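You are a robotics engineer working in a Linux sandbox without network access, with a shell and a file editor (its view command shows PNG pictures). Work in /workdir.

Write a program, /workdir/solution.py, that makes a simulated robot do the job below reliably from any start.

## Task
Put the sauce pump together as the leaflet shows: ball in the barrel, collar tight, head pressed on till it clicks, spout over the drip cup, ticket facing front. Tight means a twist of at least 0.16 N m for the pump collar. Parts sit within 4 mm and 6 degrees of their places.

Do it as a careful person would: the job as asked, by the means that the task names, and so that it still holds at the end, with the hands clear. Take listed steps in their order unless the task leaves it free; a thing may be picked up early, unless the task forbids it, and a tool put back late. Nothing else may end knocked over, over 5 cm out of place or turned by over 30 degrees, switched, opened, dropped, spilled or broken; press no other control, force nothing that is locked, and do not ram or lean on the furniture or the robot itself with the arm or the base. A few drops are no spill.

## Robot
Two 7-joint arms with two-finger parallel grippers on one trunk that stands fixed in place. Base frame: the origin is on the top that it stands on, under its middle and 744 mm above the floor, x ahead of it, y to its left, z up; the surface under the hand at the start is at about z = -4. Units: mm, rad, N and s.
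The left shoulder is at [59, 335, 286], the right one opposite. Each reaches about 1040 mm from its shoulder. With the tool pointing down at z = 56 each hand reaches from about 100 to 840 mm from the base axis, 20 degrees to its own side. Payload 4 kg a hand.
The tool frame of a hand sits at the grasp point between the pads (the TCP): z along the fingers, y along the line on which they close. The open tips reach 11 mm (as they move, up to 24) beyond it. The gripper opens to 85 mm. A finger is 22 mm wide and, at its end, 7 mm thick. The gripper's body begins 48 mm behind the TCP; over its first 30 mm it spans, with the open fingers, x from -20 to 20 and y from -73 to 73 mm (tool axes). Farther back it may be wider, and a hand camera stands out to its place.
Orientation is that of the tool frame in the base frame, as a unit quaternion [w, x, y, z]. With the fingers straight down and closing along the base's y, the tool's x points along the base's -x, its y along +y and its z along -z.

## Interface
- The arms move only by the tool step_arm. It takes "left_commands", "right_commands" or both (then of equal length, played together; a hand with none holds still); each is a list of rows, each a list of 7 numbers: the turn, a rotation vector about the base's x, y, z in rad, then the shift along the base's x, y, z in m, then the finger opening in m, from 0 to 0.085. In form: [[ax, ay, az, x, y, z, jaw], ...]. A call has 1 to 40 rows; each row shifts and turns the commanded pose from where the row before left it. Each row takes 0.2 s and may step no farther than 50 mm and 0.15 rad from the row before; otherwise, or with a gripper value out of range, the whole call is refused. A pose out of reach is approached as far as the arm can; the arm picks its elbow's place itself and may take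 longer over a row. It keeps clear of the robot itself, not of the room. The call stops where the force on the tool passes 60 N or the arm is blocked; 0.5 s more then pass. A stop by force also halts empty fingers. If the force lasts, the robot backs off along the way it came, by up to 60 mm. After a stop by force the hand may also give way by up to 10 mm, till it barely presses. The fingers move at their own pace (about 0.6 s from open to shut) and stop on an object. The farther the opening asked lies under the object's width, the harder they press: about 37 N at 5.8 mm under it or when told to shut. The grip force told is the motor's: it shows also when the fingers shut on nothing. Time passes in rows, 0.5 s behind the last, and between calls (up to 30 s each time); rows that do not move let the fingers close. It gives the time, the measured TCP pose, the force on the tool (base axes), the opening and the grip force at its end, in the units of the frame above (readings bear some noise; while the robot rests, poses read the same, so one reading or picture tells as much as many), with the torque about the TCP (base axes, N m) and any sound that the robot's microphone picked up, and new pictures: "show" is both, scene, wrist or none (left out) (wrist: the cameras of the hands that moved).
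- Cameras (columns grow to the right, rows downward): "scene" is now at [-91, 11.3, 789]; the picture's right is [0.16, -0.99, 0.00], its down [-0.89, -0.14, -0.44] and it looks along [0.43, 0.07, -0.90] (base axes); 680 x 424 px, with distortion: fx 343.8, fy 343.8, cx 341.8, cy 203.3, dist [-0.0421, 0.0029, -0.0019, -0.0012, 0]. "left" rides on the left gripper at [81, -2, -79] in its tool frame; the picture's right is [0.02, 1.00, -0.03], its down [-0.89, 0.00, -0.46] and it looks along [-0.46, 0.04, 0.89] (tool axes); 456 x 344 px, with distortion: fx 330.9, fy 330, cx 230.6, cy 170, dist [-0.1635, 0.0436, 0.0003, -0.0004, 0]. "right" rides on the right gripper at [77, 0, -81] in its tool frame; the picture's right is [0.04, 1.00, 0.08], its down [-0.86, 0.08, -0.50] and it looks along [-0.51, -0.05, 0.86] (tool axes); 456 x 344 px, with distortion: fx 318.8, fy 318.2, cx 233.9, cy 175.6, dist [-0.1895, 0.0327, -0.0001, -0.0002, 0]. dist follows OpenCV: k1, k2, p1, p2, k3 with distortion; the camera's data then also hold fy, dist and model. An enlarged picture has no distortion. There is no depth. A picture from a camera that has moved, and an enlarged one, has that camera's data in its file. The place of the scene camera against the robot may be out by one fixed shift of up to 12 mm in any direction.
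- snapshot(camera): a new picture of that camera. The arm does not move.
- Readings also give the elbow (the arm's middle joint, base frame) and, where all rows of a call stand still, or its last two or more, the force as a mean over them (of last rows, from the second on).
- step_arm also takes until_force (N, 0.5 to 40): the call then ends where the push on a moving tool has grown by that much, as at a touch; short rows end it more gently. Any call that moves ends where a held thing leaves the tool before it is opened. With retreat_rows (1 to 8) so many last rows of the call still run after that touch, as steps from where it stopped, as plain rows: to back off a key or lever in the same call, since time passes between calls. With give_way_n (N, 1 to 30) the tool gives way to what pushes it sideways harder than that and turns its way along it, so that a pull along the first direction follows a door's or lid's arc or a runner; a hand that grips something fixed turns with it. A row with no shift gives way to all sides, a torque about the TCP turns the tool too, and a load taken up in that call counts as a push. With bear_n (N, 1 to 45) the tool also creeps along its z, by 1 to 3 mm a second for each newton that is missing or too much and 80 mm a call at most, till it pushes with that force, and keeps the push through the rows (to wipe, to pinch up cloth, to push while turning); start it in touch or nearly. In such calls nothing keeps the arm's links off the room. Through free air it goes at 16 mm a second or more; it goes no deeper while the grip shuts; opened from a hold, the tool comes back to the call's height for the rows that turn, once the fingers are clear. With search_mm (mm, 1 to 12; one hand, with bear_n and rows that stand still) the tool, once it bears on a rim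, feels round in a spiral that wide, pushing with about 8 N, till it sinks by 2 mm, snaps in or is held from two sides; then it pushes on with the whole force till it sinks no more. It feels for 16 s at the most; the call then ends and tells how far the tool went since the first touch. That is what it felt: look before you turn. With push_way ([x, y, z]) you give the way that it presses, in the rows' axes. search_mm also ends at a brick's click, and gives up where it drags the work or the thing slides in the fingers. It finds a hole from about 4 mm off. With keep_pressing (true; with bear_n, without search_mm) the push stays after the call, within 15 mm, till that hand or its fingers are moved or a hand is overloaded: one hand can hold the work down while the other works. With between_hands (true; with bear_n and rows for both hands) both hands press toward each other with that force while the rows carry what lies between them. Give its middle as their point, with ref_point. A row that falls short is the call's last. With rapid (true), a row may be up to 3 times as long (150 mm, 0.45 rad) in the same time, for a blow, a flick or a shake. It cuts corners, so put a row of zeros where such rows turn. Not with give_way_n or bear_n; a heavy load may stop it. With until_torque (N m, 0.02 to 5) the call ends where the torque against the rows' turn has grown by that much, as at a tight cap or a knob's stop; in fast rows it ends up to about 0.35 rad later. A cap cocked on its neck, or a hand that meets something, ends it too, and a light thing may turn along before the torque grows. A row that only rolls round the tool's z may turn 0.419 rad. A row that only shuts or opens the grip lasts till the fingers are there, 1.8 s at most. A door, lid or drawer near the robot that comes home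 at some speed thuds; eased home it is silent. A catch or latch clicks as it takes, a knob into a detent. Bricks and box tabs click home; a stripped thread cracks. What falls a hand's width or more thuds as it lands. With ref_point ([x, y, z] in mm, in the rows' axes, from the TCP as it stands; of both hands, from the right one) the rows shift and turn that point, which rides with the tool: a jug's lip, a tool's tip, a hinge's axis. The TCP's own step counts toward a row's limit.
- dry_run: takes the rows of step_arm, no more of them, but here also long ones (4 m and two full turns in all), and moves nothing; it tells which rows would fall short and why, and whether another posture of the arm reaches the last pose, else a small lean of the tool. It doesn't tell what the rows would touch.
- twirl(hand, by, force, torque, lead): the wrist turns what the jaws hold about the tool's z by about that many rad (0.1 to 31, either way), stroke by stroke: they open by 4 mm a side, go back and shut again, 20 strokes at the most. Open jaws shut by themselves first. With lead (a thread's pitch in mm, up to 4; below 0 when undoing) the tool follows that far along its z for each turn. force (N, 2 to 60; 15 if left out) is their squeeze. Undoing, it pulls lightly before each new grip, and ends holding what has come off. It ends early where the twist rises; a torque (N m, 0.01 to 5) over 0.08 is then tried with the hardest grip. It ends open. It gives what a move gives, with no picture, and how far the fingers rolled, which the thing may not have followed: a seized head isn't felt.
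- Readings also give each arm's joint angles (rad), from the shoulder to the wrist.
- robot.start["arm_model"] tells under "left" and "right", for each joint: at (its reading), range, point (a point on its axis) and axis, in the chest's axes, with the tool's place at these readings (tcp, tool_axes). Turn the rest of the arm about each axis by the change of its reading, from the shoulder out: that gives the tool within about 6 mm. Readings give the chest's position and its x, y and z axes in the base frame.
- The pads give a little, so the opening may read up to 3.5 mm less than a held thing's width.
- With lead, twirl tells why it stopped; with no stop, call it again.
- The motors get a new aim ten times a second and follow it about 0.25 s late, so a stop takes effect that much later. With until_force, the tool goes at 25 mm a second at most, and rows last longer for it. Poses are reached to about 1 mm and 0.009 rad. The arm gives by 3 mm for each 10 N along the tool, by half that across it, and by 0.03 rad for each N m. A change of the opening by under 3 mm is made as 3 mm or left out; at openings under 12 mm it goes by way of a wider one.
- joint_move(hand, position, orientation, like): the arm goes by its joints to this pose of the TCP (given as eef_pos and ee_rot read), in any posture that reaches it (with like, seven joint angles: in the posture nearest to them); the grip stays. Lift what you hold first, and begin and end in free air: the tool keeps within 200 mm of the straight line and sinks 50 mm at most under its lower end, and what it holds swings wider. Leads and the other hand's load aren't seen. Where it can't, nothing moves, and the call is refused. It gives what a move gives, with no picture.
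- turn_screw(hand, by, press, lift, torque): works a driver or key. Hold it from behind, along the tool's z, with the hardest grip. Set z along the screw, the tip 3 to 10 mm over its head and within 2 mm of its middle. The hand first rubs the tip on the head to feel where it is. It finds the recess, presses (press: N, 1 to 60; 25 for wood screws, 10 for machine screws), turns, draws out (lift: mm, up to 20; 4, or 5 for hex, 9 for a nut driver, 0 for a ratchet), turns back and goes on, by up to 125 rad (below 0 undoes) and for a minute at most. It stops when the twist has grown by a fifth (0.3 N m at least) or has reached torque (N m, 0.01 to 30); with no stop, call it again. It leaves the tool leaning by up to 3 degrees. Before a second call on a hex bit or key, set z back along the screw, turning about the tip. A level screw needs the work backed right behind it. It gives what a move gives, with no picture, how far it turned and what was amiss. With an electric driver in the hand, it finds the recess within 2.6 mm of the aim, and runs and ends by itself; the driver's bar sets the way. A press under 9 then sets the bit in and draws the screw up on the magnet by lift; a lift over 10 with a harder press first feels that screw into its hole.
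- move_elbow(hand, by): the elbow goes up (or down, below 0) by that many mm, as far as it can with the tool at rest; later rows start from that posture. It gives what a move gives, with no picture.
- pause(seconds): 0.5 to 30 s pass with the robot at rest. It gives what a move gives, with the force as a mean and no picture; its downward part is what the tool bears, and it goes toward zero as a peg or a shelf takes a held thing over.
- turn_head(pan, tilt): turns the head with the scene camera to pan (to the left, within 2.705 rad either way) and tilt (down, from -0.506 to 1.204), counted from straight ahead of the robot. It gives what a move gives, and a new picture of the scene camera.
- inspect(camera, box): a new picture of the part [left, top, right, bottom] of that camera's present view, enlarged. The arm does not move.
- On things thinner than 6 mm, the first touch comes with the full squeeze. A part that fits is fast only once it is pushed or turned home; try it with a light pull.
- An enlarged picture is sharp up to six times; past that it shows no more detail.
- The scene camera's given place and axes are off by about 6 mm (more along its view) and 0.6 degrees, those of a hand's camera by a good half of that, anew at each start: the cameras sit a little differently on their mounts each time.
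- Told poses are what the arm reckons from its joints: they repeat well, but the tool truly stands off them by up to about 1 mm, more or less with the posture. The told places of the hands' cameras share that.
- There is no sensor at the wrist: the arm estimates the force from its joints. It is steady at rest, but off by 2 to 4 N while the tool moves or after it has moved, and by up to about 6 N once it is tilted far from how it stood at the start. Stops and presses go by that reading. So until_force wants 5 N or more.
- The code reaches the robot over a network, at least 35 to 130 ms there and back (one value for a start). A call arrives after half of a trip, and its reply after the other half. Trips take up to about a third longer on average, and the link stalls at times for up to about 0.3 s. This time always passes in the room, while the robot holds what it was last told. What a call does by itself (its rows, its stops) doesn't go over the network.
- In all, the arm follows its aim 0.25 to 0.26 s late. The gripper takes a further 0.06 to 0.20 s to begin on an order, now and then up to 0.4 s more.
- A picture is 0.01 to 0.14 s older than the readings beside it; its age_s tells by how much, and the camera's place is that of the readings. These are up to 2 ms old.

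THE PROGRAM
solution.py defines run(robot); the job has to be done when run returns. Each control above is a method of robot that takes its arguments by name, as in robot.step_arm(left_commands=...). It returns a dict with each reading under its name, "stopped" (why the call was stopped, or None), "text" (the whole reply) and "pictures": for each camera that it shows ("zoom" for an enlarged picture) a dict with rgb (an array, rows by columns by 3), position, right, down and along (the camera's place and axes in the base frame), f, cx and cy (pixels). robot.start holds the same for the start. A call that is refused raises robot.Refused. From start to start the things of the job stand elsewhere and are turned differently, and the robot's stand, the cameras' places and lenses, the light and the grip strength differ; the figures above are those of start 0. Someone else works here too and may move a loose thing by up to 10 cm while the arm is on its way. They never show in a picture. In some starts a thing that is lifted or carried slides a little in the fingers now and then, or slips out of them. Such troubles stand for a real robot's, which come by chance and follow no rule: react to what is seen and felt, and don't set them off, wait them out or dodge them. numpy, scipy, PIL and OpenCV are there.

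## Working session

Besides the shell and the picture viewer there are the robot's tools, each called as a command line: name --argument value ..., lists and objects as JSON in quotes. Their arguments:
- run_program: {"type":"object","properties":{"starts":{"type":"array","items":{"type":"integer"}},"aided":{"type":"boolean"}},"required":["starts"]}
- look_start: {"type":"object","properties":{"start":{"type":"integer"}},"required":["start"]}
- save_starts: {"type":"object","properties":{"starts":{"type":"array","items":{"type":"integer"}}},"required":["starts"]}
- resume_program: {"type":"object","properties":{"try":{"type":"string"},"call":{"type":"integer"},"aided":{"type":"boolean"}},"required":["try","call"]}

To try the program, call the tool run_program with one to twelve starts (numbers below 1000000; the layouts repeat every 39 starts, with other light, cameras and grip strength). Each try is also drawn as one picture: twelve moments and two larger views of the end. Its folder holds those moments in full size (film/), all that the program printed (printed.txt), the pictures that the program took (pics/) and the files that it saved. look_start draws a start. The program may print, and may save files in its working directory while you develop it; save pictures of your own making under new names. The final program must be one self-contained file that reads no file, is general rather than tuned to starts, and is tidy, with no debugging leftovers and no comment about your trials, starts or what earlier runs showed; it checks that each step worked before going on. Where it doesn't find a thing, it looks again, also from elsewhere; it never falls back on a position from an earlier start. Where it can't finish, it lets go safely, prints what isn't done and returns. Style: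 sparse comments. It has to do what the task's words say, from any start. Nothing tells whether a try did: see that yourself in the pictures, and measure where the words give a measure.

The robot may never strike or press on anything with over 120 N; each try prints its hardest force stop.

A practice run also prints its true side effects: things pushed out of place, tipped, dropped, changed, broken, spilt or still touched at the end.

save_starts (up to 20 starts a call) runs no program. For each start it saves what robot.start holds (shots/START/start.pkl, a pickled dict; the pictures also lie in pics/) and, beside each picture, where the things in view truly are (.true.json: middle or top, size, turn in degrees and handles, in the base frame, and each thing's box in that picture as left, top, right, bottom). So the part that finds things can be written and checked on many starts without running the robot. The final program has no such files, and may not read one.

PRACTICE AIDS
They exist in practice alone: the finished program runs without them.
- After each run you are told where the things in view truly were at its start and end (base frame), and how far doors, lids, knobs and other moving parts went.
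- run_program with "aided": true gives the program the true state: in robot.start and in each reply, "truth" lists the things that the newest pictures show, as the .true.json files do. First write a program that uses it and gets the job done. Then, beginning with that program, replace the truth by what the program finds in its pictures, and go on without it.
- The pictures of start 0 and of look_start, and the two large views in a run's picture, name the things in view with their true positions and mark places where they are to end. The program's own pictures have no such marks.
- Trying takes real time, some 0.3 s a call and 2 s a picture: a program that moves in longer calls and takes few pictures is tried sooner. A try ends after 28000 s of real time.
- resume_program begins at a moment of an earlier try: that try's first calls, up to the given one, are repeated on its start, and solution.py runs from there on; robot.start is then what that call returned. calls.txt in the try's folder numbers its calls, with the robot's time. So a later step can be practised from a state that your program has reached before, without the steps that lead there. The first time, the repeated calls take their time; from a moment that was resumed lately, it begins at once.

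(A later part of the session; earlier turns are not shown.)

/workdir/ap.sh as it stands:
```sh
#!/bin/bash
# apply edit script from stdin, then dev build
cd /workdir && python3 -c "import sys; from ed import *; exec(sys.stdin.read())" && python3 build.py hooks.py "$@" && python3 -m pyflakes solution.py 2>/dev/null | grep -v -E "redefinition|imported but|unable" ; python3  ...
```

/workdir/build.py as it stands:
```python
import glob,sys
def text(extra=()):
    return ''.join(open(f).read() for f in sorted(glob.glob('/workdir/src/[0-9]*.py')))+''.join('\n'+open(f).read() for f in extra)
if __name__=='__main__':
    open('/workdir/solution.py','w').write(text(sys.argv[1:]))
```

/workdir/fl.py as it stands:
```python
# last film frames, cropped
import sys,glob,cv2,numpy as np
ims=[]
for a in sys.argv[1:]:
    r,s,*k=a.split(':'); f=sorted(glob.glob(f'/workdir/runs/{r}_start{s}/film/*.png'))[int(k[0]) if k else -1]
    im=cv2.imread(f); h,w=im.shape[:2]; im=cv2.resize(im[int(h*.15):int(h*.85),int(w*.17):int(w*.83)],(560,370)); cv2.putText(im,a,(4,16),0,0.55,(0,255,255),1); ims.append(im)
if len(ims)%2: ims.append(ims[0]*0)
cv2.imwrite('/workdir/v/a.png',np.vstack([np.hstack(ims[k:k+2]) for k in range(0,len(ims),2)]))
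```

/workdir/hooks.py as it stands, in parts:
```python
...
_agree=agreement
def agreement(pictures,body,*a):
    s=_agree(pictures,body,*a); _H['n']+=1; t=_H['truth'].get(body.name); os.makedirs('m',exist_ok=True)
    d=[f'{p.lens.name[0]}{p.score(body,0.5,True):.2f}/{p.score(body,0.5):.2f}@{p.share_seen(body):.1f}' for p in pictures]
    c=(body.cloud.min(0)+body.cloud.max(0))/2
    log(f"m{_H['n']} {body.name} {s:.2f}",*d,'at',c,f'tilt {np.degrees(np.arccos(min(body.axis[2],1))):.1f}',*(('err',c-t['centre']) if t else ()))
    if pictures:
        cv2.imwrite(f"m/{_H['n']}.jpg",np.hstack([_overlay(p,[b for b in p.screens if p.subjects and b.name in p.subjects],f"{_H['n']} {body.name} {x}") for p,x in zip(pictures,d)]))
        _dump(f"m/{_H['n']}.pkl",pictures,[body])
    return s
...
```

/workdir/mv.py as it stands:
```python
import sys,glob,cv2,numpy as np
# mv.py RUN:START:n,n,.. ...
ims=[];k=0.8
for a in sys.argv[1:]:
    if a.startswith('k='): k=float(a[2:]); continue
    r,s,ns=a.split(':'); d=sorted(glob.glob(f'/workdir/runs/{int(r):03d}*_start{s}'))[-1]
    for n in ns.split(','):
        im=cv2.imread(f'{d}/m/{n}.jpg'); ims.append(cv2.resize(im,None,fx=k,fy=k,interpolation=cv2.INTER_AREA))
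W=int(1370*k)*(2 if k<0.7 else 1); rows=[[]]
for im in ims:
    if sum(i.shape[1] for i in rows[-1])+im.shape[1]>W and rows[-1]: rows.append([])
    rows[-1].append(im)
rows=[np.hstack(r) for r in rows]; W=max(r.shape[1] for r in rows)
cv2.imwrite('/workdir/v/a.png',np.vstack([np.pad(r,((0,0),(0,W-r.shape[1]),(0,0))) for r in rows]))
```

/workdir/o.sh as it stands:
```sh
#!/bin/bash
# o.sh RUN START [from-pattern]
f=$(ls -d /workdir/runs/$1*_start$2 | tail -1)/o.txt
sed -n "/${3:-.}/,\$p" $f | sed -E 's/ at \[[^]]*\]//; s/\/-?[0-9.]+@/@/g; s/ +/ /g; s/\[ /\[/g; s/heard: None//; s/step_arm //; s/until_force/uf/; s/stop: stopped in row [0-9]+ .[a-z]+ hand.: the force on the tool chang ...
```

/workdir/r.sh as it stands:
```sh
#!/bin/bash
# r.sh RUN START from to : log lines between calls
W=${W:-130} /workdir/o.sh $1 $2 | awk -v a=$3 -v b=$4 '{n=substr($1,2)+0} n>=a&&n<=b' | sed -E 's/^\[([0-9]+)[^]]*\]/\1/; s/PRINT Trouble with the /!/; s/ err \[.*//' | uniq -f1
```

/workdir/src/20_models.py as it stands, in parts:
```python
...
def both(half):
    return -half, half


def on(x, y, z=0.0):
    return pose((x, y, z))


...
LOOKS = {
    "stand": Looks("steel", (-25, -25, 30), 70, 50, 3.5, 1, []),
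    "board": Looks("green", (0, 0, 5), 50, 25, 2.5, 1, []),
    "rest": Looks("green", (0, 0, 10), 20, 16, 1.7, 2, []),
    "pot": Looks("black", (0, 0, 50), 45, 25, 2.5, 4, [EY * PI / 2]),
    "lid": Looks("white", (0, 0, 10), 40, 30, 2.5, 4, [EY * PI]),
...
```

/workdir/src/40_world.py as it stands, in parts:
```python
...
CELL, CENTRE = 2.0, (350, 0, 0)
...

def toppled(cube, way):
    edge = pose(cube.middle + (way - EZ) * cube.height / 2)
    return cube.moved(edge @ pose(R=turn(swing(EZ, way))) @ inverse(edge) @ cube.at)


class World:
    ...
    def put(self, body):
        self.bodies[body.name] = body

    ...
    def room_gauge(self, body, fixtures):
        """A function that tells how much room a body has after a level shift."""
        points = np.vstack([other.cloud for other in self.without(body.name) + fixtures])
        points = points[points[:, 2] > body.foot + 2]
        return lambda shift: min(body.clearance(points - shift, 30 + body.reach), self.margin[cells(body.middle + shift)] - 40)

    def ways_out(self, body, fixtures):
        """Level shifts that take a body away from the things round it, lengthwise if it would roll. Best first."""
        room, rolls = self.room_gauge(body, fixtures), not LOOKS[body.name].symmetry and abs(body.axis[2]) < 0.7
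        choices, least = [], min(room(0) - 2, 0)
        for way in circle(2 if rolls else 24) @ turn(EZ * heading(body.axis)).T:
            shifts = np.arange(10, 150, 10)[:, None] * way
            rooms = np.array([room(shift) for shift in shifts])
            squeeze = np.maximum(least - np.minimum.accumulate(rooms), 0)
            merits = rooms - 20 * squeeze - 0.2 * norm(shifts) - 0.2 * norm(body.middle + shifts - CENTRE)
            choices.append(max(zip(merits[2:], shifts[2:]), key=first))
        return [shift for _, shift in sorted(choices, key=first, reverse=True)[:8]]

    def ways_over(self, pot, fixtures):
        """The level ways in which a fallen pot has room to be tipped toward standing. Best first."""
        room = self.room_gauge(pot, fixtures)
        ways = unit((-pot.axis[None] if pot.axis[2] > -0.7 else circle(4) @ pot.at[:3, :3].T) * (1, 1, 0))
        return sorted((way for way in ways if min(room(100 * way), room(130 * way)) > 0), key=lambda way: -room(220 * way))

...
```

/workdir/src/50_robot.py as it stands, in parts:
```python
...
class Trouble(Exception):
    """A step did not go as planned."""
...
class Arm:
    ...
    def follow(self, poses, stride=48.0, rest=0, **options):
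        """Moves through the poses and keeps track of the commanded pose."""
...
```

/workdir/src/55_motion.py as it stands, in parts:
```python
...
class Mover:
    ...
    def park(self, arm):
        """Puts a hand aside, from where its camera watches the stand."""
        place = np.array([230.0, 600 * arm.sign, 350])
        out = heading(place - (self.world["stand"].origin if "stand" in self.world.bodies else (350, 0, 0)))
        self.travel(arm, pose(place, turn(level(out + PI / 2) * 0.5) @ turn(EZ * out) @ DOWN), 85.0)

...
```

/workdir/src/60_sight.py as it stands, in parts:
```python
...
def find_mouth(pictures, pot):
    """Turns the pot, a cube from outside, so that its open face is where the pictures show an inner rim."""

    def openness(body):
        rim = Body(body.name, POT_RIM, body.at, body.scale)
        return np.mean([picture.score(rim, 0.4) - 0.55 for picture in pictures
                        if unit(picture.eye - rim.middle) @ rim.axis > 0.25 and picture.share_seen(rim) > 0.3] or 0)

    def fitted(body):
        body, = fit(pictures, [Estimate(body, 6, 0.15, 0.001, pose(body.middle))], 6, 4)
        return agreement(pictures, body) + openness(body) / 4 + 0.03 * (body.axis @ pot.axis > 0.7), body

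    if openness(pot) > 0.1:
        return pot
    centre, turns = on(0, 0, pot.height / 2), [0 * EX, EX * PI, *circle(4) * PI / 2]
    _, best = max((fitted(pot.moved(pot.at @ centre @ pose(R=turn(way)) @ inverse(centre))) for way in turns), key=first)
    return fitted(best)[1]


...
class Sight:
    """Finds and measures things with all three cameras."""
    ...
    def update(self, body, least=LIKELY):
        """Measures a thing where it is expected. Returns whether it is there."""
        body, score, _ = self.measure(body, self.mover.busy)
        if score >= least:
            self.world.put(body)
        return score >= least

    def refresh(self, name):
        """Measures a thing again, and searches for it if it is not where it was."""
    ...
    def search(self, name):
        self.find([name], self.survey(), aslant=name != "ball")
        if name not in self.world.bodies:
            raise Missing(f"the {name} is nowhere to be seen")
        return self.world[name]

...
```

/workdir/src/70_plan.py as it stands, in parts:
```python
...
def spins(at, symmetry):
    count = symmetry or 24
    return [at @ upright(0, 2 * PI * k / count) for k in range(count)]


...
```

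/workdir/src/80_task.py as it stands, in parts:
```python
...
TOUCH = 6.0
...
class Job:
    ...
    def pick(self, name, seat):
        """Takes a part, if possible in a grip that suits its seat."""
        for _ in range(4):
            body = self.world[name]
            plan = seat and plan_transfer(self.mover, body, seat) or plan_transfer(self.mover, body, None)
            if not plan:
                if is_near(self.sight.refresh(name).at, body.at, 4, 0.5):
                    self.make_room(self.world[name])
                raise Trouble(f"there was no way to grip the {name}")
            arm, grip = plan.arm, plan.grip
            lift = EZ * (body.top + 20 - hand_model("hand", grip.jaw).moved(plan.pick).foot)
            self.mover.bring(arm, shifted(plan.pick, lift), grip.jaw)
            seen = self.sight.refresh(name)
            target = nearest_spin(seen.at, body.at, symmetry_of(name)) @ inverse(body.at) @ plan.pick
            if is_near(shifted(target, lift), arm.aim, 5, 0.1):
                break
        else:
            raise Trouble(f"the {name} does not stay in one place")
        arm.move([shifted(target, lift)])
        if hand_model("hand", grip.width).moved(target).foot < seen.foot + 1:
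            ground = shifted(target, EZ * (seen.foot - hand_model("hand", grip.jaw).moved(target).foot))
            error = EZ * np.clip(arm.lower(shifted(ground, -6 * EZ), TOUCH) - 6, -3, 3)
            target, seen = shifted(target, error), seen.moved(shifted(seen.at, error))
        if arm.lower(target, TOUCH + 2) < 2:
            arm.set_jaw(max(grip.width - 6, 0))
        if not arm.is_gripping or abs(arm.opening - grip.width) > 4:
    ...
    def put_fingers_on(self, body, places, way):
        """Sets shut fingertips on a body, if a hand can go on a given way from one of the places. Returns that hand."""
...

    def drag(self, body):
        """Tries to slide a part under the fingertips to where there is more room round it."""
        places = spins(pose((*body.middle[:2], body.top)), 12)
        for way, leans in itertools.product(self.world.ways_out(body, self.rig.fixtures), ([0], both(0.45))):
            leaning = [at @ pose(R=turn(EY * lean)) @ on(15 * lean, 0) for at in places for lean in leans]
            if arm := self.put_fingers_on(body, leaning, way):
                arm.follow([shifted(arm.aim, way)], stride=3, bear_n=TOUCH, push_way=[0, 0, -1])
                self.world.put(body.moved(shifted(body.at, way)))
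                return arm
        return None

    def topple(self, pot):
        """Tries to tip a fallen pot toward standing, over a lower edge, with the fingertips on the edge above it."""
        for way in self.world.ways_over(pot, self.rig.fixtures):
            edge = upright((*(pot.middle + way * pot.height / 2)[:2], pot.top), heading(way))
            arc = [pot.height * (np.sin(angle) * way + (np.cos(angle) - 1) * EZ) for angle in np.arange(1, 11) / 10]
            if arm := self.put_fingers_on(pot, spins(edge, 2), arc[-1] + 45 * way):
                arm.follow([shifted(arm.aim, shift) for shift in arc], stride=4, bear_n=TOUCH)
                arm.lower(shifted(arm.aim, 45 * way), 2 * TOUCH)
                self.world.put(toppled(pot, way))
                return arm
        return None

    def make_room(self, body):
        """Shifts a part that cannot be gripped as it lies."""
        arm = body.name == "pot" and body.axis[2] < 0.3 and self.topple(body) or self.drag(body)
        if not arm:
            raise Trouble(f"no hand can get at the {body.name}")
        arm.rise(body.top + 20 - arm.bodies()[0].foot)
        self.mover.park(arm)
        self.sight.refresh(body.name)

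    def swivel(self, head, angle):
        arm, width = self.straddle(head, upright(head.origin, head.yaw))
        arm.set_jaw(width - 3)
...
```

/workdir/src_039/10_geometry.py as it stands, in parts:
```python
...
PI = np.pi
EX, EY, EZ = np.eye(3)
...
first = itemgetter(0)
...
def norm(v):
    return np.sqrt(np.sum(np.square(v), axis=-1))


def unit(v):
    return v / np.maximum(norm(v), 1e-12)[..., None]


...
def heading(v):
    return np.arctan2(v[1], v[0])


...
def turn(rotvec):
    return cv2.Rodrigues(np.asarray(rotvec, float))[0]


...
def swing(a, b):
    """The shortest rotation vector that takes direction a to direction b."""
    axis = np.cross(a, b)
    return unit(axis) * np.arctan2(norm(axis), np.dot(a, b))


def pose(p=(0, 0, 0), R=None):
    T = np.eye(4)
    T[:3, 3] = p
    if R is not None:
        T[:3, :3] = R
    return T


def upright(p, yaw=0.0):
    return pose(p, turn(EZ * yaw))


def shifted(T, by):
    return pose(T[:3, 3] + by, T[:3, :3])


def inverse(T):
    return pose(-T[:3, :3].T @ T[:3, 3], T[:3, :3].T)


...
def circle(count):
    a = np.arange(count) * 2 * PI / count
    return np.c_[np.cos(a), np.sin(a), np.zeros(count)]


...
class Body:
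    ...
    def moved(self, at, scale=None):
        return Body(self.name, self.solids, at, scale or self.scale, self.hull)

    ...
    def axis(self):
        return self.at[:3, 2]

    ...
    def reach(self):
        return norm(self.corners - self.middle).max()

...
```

```bash
cd /workdir && ./r.sh 048 79 130 900 | grep -v " m[0-9]* \| push" | cut -c1-150 | head -40; echo; ./r.sh 049 97 200 1500 | grep -v " m[0-9]* " | cut -c1-150 | head -30
```

```text
134 STEP pot
160 miss pot 451.7 -47.1 89.4
224 plan pot 0.0r NONE
231 left {'uf': 6.0} pos [249.8, 428.5, 135.6] F [-0.9, 0.2, 2.0] open 0.0 TOUCH 
232 left {'bear_n': 6.0, 'push_way': [0, 0, -1]} pos [215.5, 345.0, 123.6] F [-1.5, 2.9, 3.8] open 0.0 stop: 
240 !pot: there was no way to grip the pot.
240 miss pot 360.2 -109.0 179.4
249 plan pot 1.2r NONE
249 plan pot 1.3r NONE
252 !pot: there was no way to grip the pot.
252 miss pot 355.7 -110.9 179.8
261 plan pot 1.2r NONE
264 !pot: there was no way to grip the pot.
264 miss pot 407.5 -57.1 89.7
273 plan pot 0.0r NONE
281 right {'uf': 6.0} pos [218.6, 316.3, 119.8] F [0.4, -1.0, 1.4] open 0.0 TOUCH 
282 right {'bear_n': 6.0} pos [228.6, 229.5, 50.3] F [-0.7, -0.2, 0.6] open 0.0 stop: 
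283 right {'uf': 12.0} pos [234.4, 184.6, 50.1] F [0.8, 0.1, -0.5] open 0.0 stop: 
317 !pot: there was no way to grip the pot.
317 FAIL pot the pot could not be put in its place
317 END maxrss 311 cpu 45

207 STEP barrel
235 miss barrel 490.6 -120.8 86.3
344 plan barrel 1.0r NONE
350 left {'uf': 6.0} pos [459.0, -261.7, 46.8] F [-0.3, -2.0, 0.9] open 0.0 TOUCH 
351 left {'bear_n': 6.0, 'push_way': [0, 0, -1]} pos [452.9, -290.3, 44.5] F [-0.1, 1.7, 6.7] open 0.0 stop: 
360 !barrel: there was no way to grip the barrel.
360 miss barrel 514.4 -121.5 86.4
369 plan barrel 0.9r NONE
377 left {'uf': 6.0} pos [456.5, -288.2, 45.6] F [0.9, -0.8, 2.4] open 0.0 TOUCH 
378 left {'bear_n': 6.0, 'push_way': [0, 0, -1]} pos [450.3, -317.7, 44.1] F [1.3, 1.9, 5.4] open 0.0 stop: 
387 !barrel: there was no way to grip the barrel.
387 miss barrel 539.7 -121.3 86.3
396 plan barrel 1.0r NONE
404 right {'uf': 6.0} pos [459.0, -305.6, 46.2] F [0.2, -0.8, 1.0] open 0.0 TOUCH 
405 right {'bear_n': 6.0, 'push_way': [0, 0, -1]} pos [450.9, -335.2, 39.9] F [-0.5, 1.5, 1.2] open 0.0 stop: 
446 !barrel: there was no way to grip the barrel.
446 miss barrel 563.3 -120.6 86.2
454 plan barrel 0.9r NONE
462 right {'uf': 6.0} pos [465.8, -348.5, 49.5] F [1.6, 0.9, 3.1] open 0.0 TOUCH 
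463 right {'bear_n': 6.0, 'push_way': [0, 0, -1]} pos [453.7, -385.6, 33.9] F [1.4, 1.7, 0.8] open 0.0 stop: 
503 !barrel: there was no way to grip the barrel.
503 FAIL barrel the barrel could not be put in its place
503 END maxrss 323 cpu 67
```

```bash
cd /workdir && grep " m[0-9]* pot" runs/048_start79/o.txt | cut -c1-170 | tail -12; grep " m[0-9]* barrel" runs/049_start97/o.txt | cut -c1-170 | sed -n 4,16p; N=$(grep " m[0-9]* pot" runs/048_start79/o.txt | awk -F'[][ ]' '$2>=240 && $2<=300' | sed -E 's/.* m([0-9]+) pot.*/\1/' | sed -n '1p;3p;5p' | paste -sd,); M=$(grep " m[0-9]* barrel" runs/049_start97/o.txt | awk -F'[][ ]' '$2==360'| sed -E 's/.* m([0-9]+) barrel.*/\1/'); python3 mv.py k=0.7 048:79:$N 049:97:$M; cp v/a.png v/b.png; python3 fl.py 049:97:11 048:79:11
```

```text
[314 315s 236r] m92 pot 0.69 s0.66/0.72@0.8 l0.66/0.85@1.0 r0.74/0.85@1.0 at [208.1 395.1  47. ] tilt 89.5 err [0.1 1.1 2. ]
[314 315s 236r] m93 pot 0.53 s0.38/0.41@0.6 l0.56/0.72@1.0 r0.68/0.76@1.0 at [208.  395.1  42.9] tilt 89.9 err [ 0.   1.1 -2.1]
[314 315s 236r] m94 pot 0.69 s0.67/0.72@0.8 l0.66/0.85@1.0 r0.74/0.85@1.0 at [208.  394.9  47.4] tilt 89.5 err [0.  0.9 2.4]
[314 315s 237r] m95 pot 0.69 s0.67/0.72@0.8 l0.66/0.85@1.0 r0.74/0.85@1.0 at [208.  394.9  47.4] tilt 89.5 err [0.  0.9 2.4]
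[317 315s 240r] m96 pot 0.20 s0.19/0.26@0.8 l0.15/0.19@1.0 r0.54/0.60@1.0 at [212.3 354.2  45.8] tilt 3.8 err [  4.3 -39.8   0.8]
[317 315s 240r] m97 pot 0.34 s0.27/0.34@0.7 l0.32/0.38@0.9 r0.56/0.65@1.0 at [211.  365.1  46. ] tilt 178.1 err [  3.  -28.9   1. ]
[317 315s 240r] m98 pot 0.27 s0.19/0.24@0.9 l0.29/0.36@0.9 r0.57/0.67@1.0 at [211.  363.4  50.1] tilt 89.9 err [  3.  -30.6   5.1]
[317 315s 241r] m99 pot 0.19 s0.21/0.25@0.8 l0.35/0.40@0.9 r0.13/0.16@1.0 at [214.6 364.7  35.9] tilt 88.8 err [  6.6 -29.3  -9.1]
[317 315s 241r] m100 pot 0.18 s0.15/0.19@0.8 l0.16/0.22@0.9 r0.39/0.44@1.0 at [211.6 352.3  50.2] tilt 90.6 err [  3.6 -41.7   5.2]
[317 315s 241r] m101 pot 0.23 s0.17/0.20@0.7 l0.20/0.24@1.0 r0.56/0.62@1.0 at [212.1 363.9  42.8] tilt 91.0 err [  4.1 -30.1  -2.2]
[317 315s 241r] m102 pot 0.35 s0.27/0.34@0.7 l0.33/0.40@0.9 r0.60/0.69@1.0 at [211.  366.8  45.9] tilt 178.0 err [  3.  -27.2   0.9]
[317 315s 241r] m103 pot 0.35 s0.27/0.34@0.7 l0.33/0.40@0.9 r0.60/0.69@1.0 at [211.  366.8  45.9] tilt 178.0 err [  3.  -27.2   0.9]
[235 215s 220r] m4 barrel 0.74 s0.81/0.83@0.9 l0.67/0.77@1.0 r0.76/0.90@1.0 at [ 470.4 -262.4   16. ] tilt 86.3 err [-5.6 -0.4  4. ]
[346 316s 327r] m17 barrel 0.77 s0.82/0.84@0.9 r0.75/0.88@1.0 at [ 470.2 -262.6   16. ] tilt 86.1 err [-5.8 -0.6  4. ]
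[360 346s 351r] m18 barrel 0.74 s0.83/0.85@0.9 l0.65/0.75@1.0 r0.77/0.90@1.0 at [ 468.  -288.4   15.3] tilt 86.4 err [-5.   0.6  4.3]
[372 346s 362r] m19 barrel 0.74 s0.82/0.84@0.9 l0.66/0.75@1.0 r0.77/0.90@1.0 at [ 468.5 -288.5   15.5] tilt 86.4 err [-4.5  0.5  4.5]
[387 384s 394r] m20 barrel 0.75 s0.82/0.84@1.0 l0.65/0.76@1.0 r0.81/0.91@1.0 at [ 467.6 -315.4   15.6] tilt 86.3 err [-4.4 -0.4  4.6]
[399 384s 404r] m21 barrel 0.75 s0.82/0.84@1.0 l0.66/0.76@1.0 r0.81/0.91@1.0 at [ 467.6 -315.5   15.5] tilt 86.3 err [-4.4 -0.5  4.5]
[413 420s 434r] m22 barrel 0.27 s0.22/0.32@1.0 l0.26/0.37@1.0 r0.31/0.45@1.0 at [ 465.1 -339.5   15.7] tilt 86.9 err [-13.9   1.5   4.7]
[418 425s 440r] m23 barrel 0.22 s0.31/0.39@1.0 l0.19/0.31@1.0 r0.20/0.31@0.9 at [ 466.5 -339.5   16.2] tilt 85.7 err [-12.5   1.5   5.2]
[436 431s 457r] m24 barrel 0.32 s0.25/0.51@0.5 l0.37/0.37@0.3 r0.56/0.56@0.4 at [274.8 131.7  59.5] tilt 1.4 err [-204.2  472.7   48.5]
[440 442s 464r] m25 barrel 0.13 s0.27/0.54@0.5 r0.06/0.51@0.7 at [276.2 131.5  60.9] tilt 2.3 err [-202.8  472.5   49.9]
[441 442s 465r] m26 barrel 0.20 l0.19/0.23@0.6 at [496.8  63.2  66.2] tilt 1.7 err [ 17.8 404.2  55.2]
[444 442s 467r] m27 barrel 0.02 s0.29/0.31@1.0 l-0.00/-0.01@1.0 r-0.00/-0.00@1.0 at [149.4 107.8  64.7] tilt 1.0 err [-329.6  448.8   53.7]
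[446 442s 489r] m28 barrel 0.65 s0.82/0.85@0.9 l0.55/0.68@1.0 at [ 474.4 -341.    16.1] tilt 86.2 err [-4.6 -0.   5.1]
```

View /workdir/v/b.png

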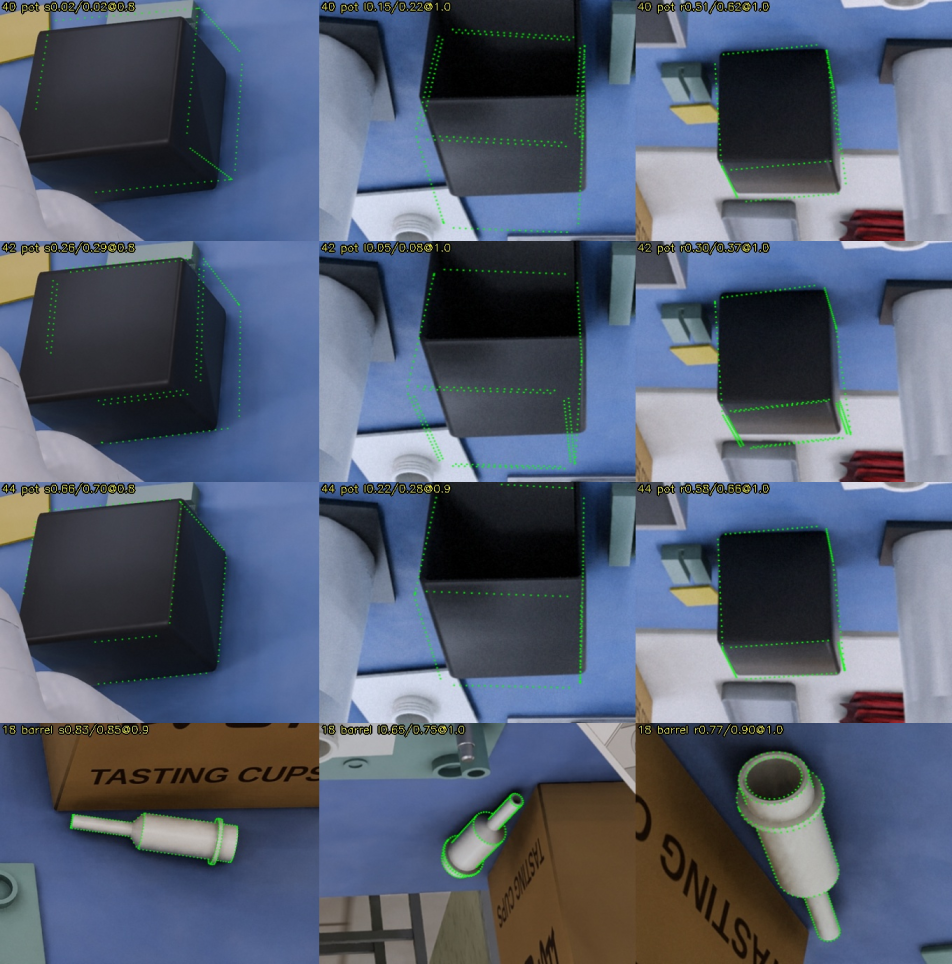

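View /workdir/v/a.png

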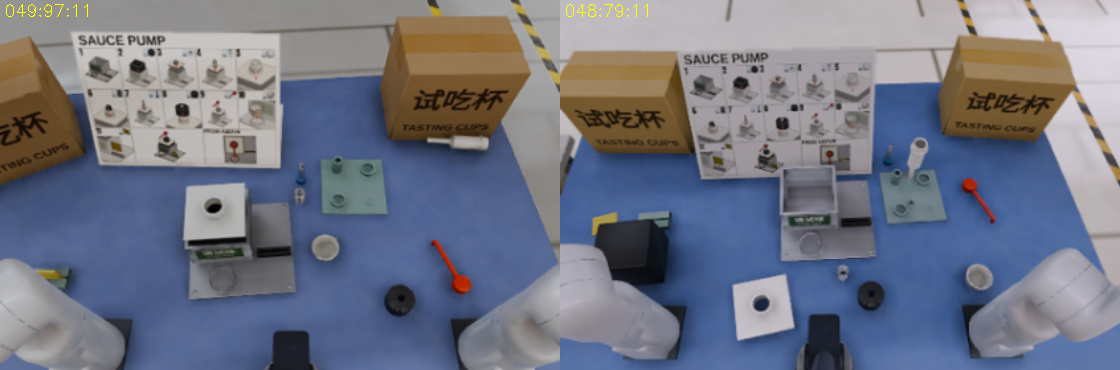

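```bash
cd /workdir && ./ap.sh <<'EOF'
cut('40','    def ways_out(','    def ways_over(','''    def ways_out(self, body, fixtures):
        """Level shifts that take a body away from the things round it, sideways if it rolls. Best first."""
        room, choices = self.room_gauge(body, fixtures), []
        for way in circle(2 if rolls(body) and body.name != "ball" else 24) @ turn(EZ * (heading(body.axis) + PI / 2)).T:
            shifts = np.arange(0, 150, 10)[:, None] * way
            rooms = np.array([room(shift) for shift in shifts])
            squeeze = np.maximum(min(rooms[0] - 2, 0) - np.minimum.accumulate(rooms), 0)
            merits = rooms - 20 * squeeze - 0.1 * norm(shifts) - 0.2 * norm(body.middle + shifts - CENTRE)
            choices.append(max(zip(merits[2:] - merits[0], shifts[2:]), key=first))
        return [shift for gain, shift in sorted(choices, key=first, reverse=True)[:8] if gain > 0]

''')
sub('40','''def toppled(cube, way):
    edge = pose(cube.middle + (way - EZ) * cube.height / 2)
    return cube.moved(edge @ pose(R=turn(swing(EZ, way))) @ inverse(edge) @ cube.at)
''','''def rolls(body):
    return body.name == "ball" or not LOOKS[body.name].symmetry and abs(body.axis[2]) < 0.7
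''')
cut('80','    def drag(','    def topple(','''    def drag(self, body):
        """Tries to slide a part under the fingertips to where there is more room, or to roll it as far as they reach."""
        ways = self.world.ways_out(body, self.rig.fixtures)
        if rolls(body):
            ways = [unit(way) * stroke for stroke in (32, 16) for way in ways]
        for way, leans in itertools.product(ways, ([0], both(0.45))):
            spot = body.middle - unit(way) * min(norm(way) / 2 - 8, 0.35 * (body.top - body.foot))
            places = [at @ pose(R=turn(EY * lean)) @ on(15 * lean, 0) for lean in leans
                      for at in spins(upright((*spot[:2], body.top), heading(way)), 2 if rolls(body) else 12)]
            if arm := self.put_fingers_on(body, places, way):
                arm.follow([shifted(arm.aim, way)], stride=3, bear_n=TOUCH, push_way=[0, 0, -1])
                self.world.put(body.moved(shifted(body.at, way / (2 if rolls(body) else 1))))
                return arm
        return None

''')
sub('80','''                self.world.put(toppled(pot, way))
''','')
sub('80','''        self.mover.park(arm)
        self.sight.refresh(body.name)

    def swivel''','''        self.mover.park(arm)
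        if not self.sight.update(self.world[body.name], Sight.CLEAR):
            self.sight.search(body.name)

    def swivel''')
sub('80','''        for _ in range(4):
            body = self.world[name]
''','''        for _ in range(5):
            body = self.world[name]
''')
sub('80','''                    self.make_room(self.world[name])
                raise Trouble(f"there was no way to grip the {name}")
''','''                    self.make_room(self.world[name])
                continue
''')
sub('80','''            raise Trouble(f"the {name} does not stay in one place")''','''            raise Trouble(f"there was no way to grip the {name}")''')
sub('60','''    _, best = max((fitted(pot.moved(pot.at @ centre @ pose(R=turn(way)) @ inverse(centre))) for way in turns), key=first)
    return fitted(best)[1]
''','''    merit, best = max((fitted(pot.moved(pot.at @ centre @ pose(R=turn(way)) @ inverse(centre))) for way in turns), key=first)
    return fitted(best)[1] if merit > 0.55 else pot
''')
sub('hooks.py','''    s=_agree(pictures,body,*a);''','''    s=_agree(pictures,body,*a)
    if sys._getframe(1).f_code.co_name=='fitted': return s
    _=0;''')
EOF
```

```text
(no output)
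```

resume_program --try "040_start79" --call 134 --aided true

```text
start 79: the program ran to its end; ended at 345 s after 187 calls; force stops 0; side effects: none; picture: runs/050_start79/film.png
truly, at the start (base frame, mm): square sauce pot middle [314.0, 216.0, 46.0], turned 136.0 degrees; sauce pot lid middle [114.0, 125.0, 8.0], turned 12.0 degrees; pump barrel middle [425.0, -206.0, 66.0], turned -109.0 degrees; valve ball middle [353.0, -202.0, 6.0], turned -14.0 degrees; pump spring middle [180.0, -37.0, 11.0], turned 175.0 degrees; pump plunger middle [474.0, -156.0, 28.0], turned 34.0 degrees; drip cup middle [168.0, -321.0, 7.0], turned -82.0 degrees; oyster sauce ticket middle [304.0, 388.0, 22.0], turned 96.0 degrees; pump collar middle [132.0, -93.0, 10.0], turned 0.0 degrees; pump head middle [356.0, -362.0, 7.0], turned -65.0 degrees; leaflet middle [524.0, 98.0, 125.0], turned -88.0 degrees; draining board middle [375.0, -206.0, 16.0], turned -86.0 degrees; tasting cups carton middle [624.0, -438.0, 96.0], turned -95.0 degrees
truly, at the end (base frame, mm): square sauce pot middle [347.0, 36.0, 52.0], turned -177.0 degrees; sauce pot lid middle [114.0, 125.0, 8.0], turned 12.0 degrees; pump barrel middle [425.0, -206.0, 66.0], turned -109.0 degrees; pump spring middle [180.0, -37.0, 11.0], turned 175.0 degrees; pump plunger middle [474.0, -156.0, 28.0], turned 34.0 degrees; drip cup middle [168.0, -321.0, 7.0], turned -82.0 degrees; oyster sauce ticket middle [301.0, 504.0, -4.0], turned 106.0 degrees; pump collar middle [132.0, -93.0, 10.0], turned 0.0 degrees; pump head middle [356.0, -362.0, 7.0], turned -65.0 degrees; ticket rest middle [304.0, 388.0, 2.0], turned -84.0 degrees; child shirts carton middle [467.0, 853.0,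 100.0], turned -89.0 degrees
```

resume_program --try "040_start97" --call 207 --aided true

```text
start 97: the program ran to its end; ended at 1452 s after 995 calls; force stops 0; side effects: none; picture: runs/051_start97/film.png
truly, at the start (base frame, mm): square sauce pot middle [356.0, 499.0, 46.0], turned -153.0 degrees; sauce pot lid middle [205.0, 279.0, 11.0], turned -61.0 degrees; pump barrel middle [426.0, -112.0, 65.0], turned 159.0 degrees; valve ball middle [347.0, -133.0, 9.0], turned 66.0 degrees; pump spring middle [355.0, -18.0, 14.0], turned 153.0 degrees; pump plunger middle [401.0, -21.0, 30.0], turned -53.0 degrees; drip cup middle [243.0, -65.0, 9.0], turned -54.0 degrees; oyster sauce ticket middle [185.0, 445.0, 24.0], turned 91.0 degrees; pump collar middle [144.0, -192.0, 12.0], turned 13.0 degrees; pump head middle [209.0, -293.0, 10.0], turned 111.0 degrees; leaflet middle [524.0, 216.0, 120.0], turned -91.0 degrees; draining board middle [386.0, -129.0, 18.0], turned -91.0 degrees; tasting cups carton middle [586.0, -330.0, 102.0], turned -89.0 degrees; tasting cups carton middle [494.0, 588.0, 102.0], turned -65.0 degrees; ticket rest middle [185.0, 445.0, 4.0], turned -89.0 degrees
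truly, at the end (base frame, mm): square sauce pot middle [277.0, 132.0, 52.0], turned -86.0 degrees; sauce pot lid middle [278.0, 133.0, 109.0], turned -86.0 degrees; pump barrel middle [490.0, -283.0, 11.0], turned -16.0 degrees; pump spring middle [355.0, -18.0, 14.0], turned 153.0 degrees; pump plunger middle [401.0, -21.0, 30.0], turned -53.0 degrees; drip cup middle [242.0, -64.0, 9.0], turned -53.0 degrees; oyster sauce ticket middle [185.0, 445.0, 24.0], turned 91.0 degrees; pump collar middle [144.0, -192.0, 12.0], turned 13.0 degrees; pump head middle [209.0, -293.0, 10.0], turned 111.0 degrees; tasting cups carton middle [494.0, 588.0, 102.0], turned -65.0 degrees; ticket rest middle [185.0, 445.0, 4.0], turned -89.0 degrees
```

```bash
cd /workdir && ./r.sh 050 79 130 900 | grep -v " m[0-9]* \| push" | cut -c1-130 | head -40; echo; ./r.sh 051 97 200 1500 | grep -v " m[0-9]* " | cut -c1-130 | head -30
```

```text
134 STEP pot
160 miss pot 451.8 -46.9 89.5
226 plan pot 0.0r NONE
233 left {'uf': 6.0} pos [265.3, 457.3, 138.4] F [-1.2, 1.5, 1.6] open 0.0 TOUCH 
234 left {'bear_n': 6.0, 'push_way': [0, 0, -1]} pos [229.1, 372.3, 123.4] F [-1.0, 2.4, 4.4] open 0.0 stop: 
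258 plan pot 0.0r NONE
267 right {'uf': 6.0} pos [214.2, 323.6, 119.8] F [2.0, -0.2, 0.8] open 0.0 TOUCH 
268 right {'bear_n': 6.0} pos [221.8, 236.9, 48.6] F [0.9, -1.0, 0.2] open 0.0 stop: 
269 right {'uf': 12.0} pos [224.3, 192.3, 49.4] F [0.5, -0.3, -0.2] open 0.0 stop: 
293 plan pot 0.1r right cost 3.2 grip 0.3 tilt 0 roll -1.2
302 right {'uf': 8.0} pos [219.4, 270.0, 101.2] F [0.5, -1.3, 1.8] open 17.1 stop: 
309 slide [-0.5 0.9 0.5] [-0.7 -0.2 -0.1]
311 right {'uf': 6.0} pos [396.9, 38.7, 107.5] F [0.6, -1.2, 1.3] open 2.7 TOUCH 
311 GAP 1.2634926575882162
316 miss pot 1.1 -0.1 0.2
320 END maxrss 304 cpu 34

207 STEP barrel
238 miss barrel 490.6 -120.8 86.3
344 plan barrel 1.0r NONE
352 left {'uf': 6.0} pos [468.2, -257.6, 46.7] F [-1.8, -2.0, 0.9] open 0.0 TOUCH 
353 left {'bear_n': 6.0, 'push_way': [0, 0, -1]} pos [436.5, -249.7, 33.2] F [0.2, -2.1, 1.5] open 0.0 stop: 
384 plan barrel 1.2r NONE
392 left {'uf': 6.0} pos [469.5, -259.2, 48.5] F [0.6, -1.0, 0.9] open 0.0 TOUCH 
393 left {'bear_n': 6.0, 'push_way': [0, 0, -1]} pos [438.7, -250.6, 35.8] F [-0.6, -1.2, 2.9] open 0.0 stop: 
428 plan barrel 1.1r NONE
436 left {'uf': 6.0} pos [472.5, -263.3, 48.9] F [0.8, -1.7, 1.9] open 0.0 TOUCH 
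437 left {'bear_n': 6.0, 'push_way': [0, 0, -1]} pos [441.9, -253.4, 35.8] F [0.0, 0.0, 2.8] open 0.0 stop: 
471 plan barrel 1.1r NONE
479 left {'uf': 6.0} pos [473.1, -264.9, 48.5] F [-0.6, -2.2, 1.1] open 0.0 TOUCH 
480 left {'bear_n': 6.0, 'push_way': [0, 0, -1]} pos [441.7, -255.0, 36.1] F [0.0, -1.5, 2.2] open 0.0 stop: 
511 plan barrel 1.3r NONE
519 left {'uf': 6.0} pos [475.0, -266.2, 49.0] F [0.6, -1.6, 0.9] open 0.0 TOUCH 
520 left {'bear_n': 6.0, 'push_way': [0, 0, -1]} pos [444.1, -257.7, 35.5] F [0.6, -0.7, 2.5] open 0.0 stop: 
551 !barrel: there was no way to grip the barrel.
551 miss barrel 501.6 -120.9 86.3
560 plan barrel 1.1r NONE
560 plan barrel 1.0r NONE
568 left {'uf': 6.0} pos [475.5, -268.3, 49.0] F [1.1, -0.6, 2.9] open 0.0 TOUCH 
569 left {'bear_n': 6.0, 'push_way': [0, 0, -1]} pos [443.6, -260.1, 37.9] F [0.9, -1.5, 1.4] open 0.0 stop: 
603 plan barrel 1.3r NONE
603 plan barrel 1.2r NONE
612 left {'uf': 6.0} pos [476.0, -268.6, 48.7] F [-0.3, -0.4, 3.4] open 0.0 TOUCH 
613 left {'bear_n': 6.0, 'push_way': [0, 0, -1]} pos [444.3, -261.1, 35.8] F [1.1, -1.5, 3.0] open 0.0 stop: 
647 plan barrel 1.2r NONE
655 left {'uf': 6.0} pos [477.4, -269.3, 49.3] F [-0.7, -0.9, 2.2] open 0.0 TOUCH 
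656 left {'bear_n': 6.0, 'push_way': [0, 0, -1]} pos [445.9, -262.7, 38.0] F [0.6, -2.6, 2.2] open 0.0 stop: 
```

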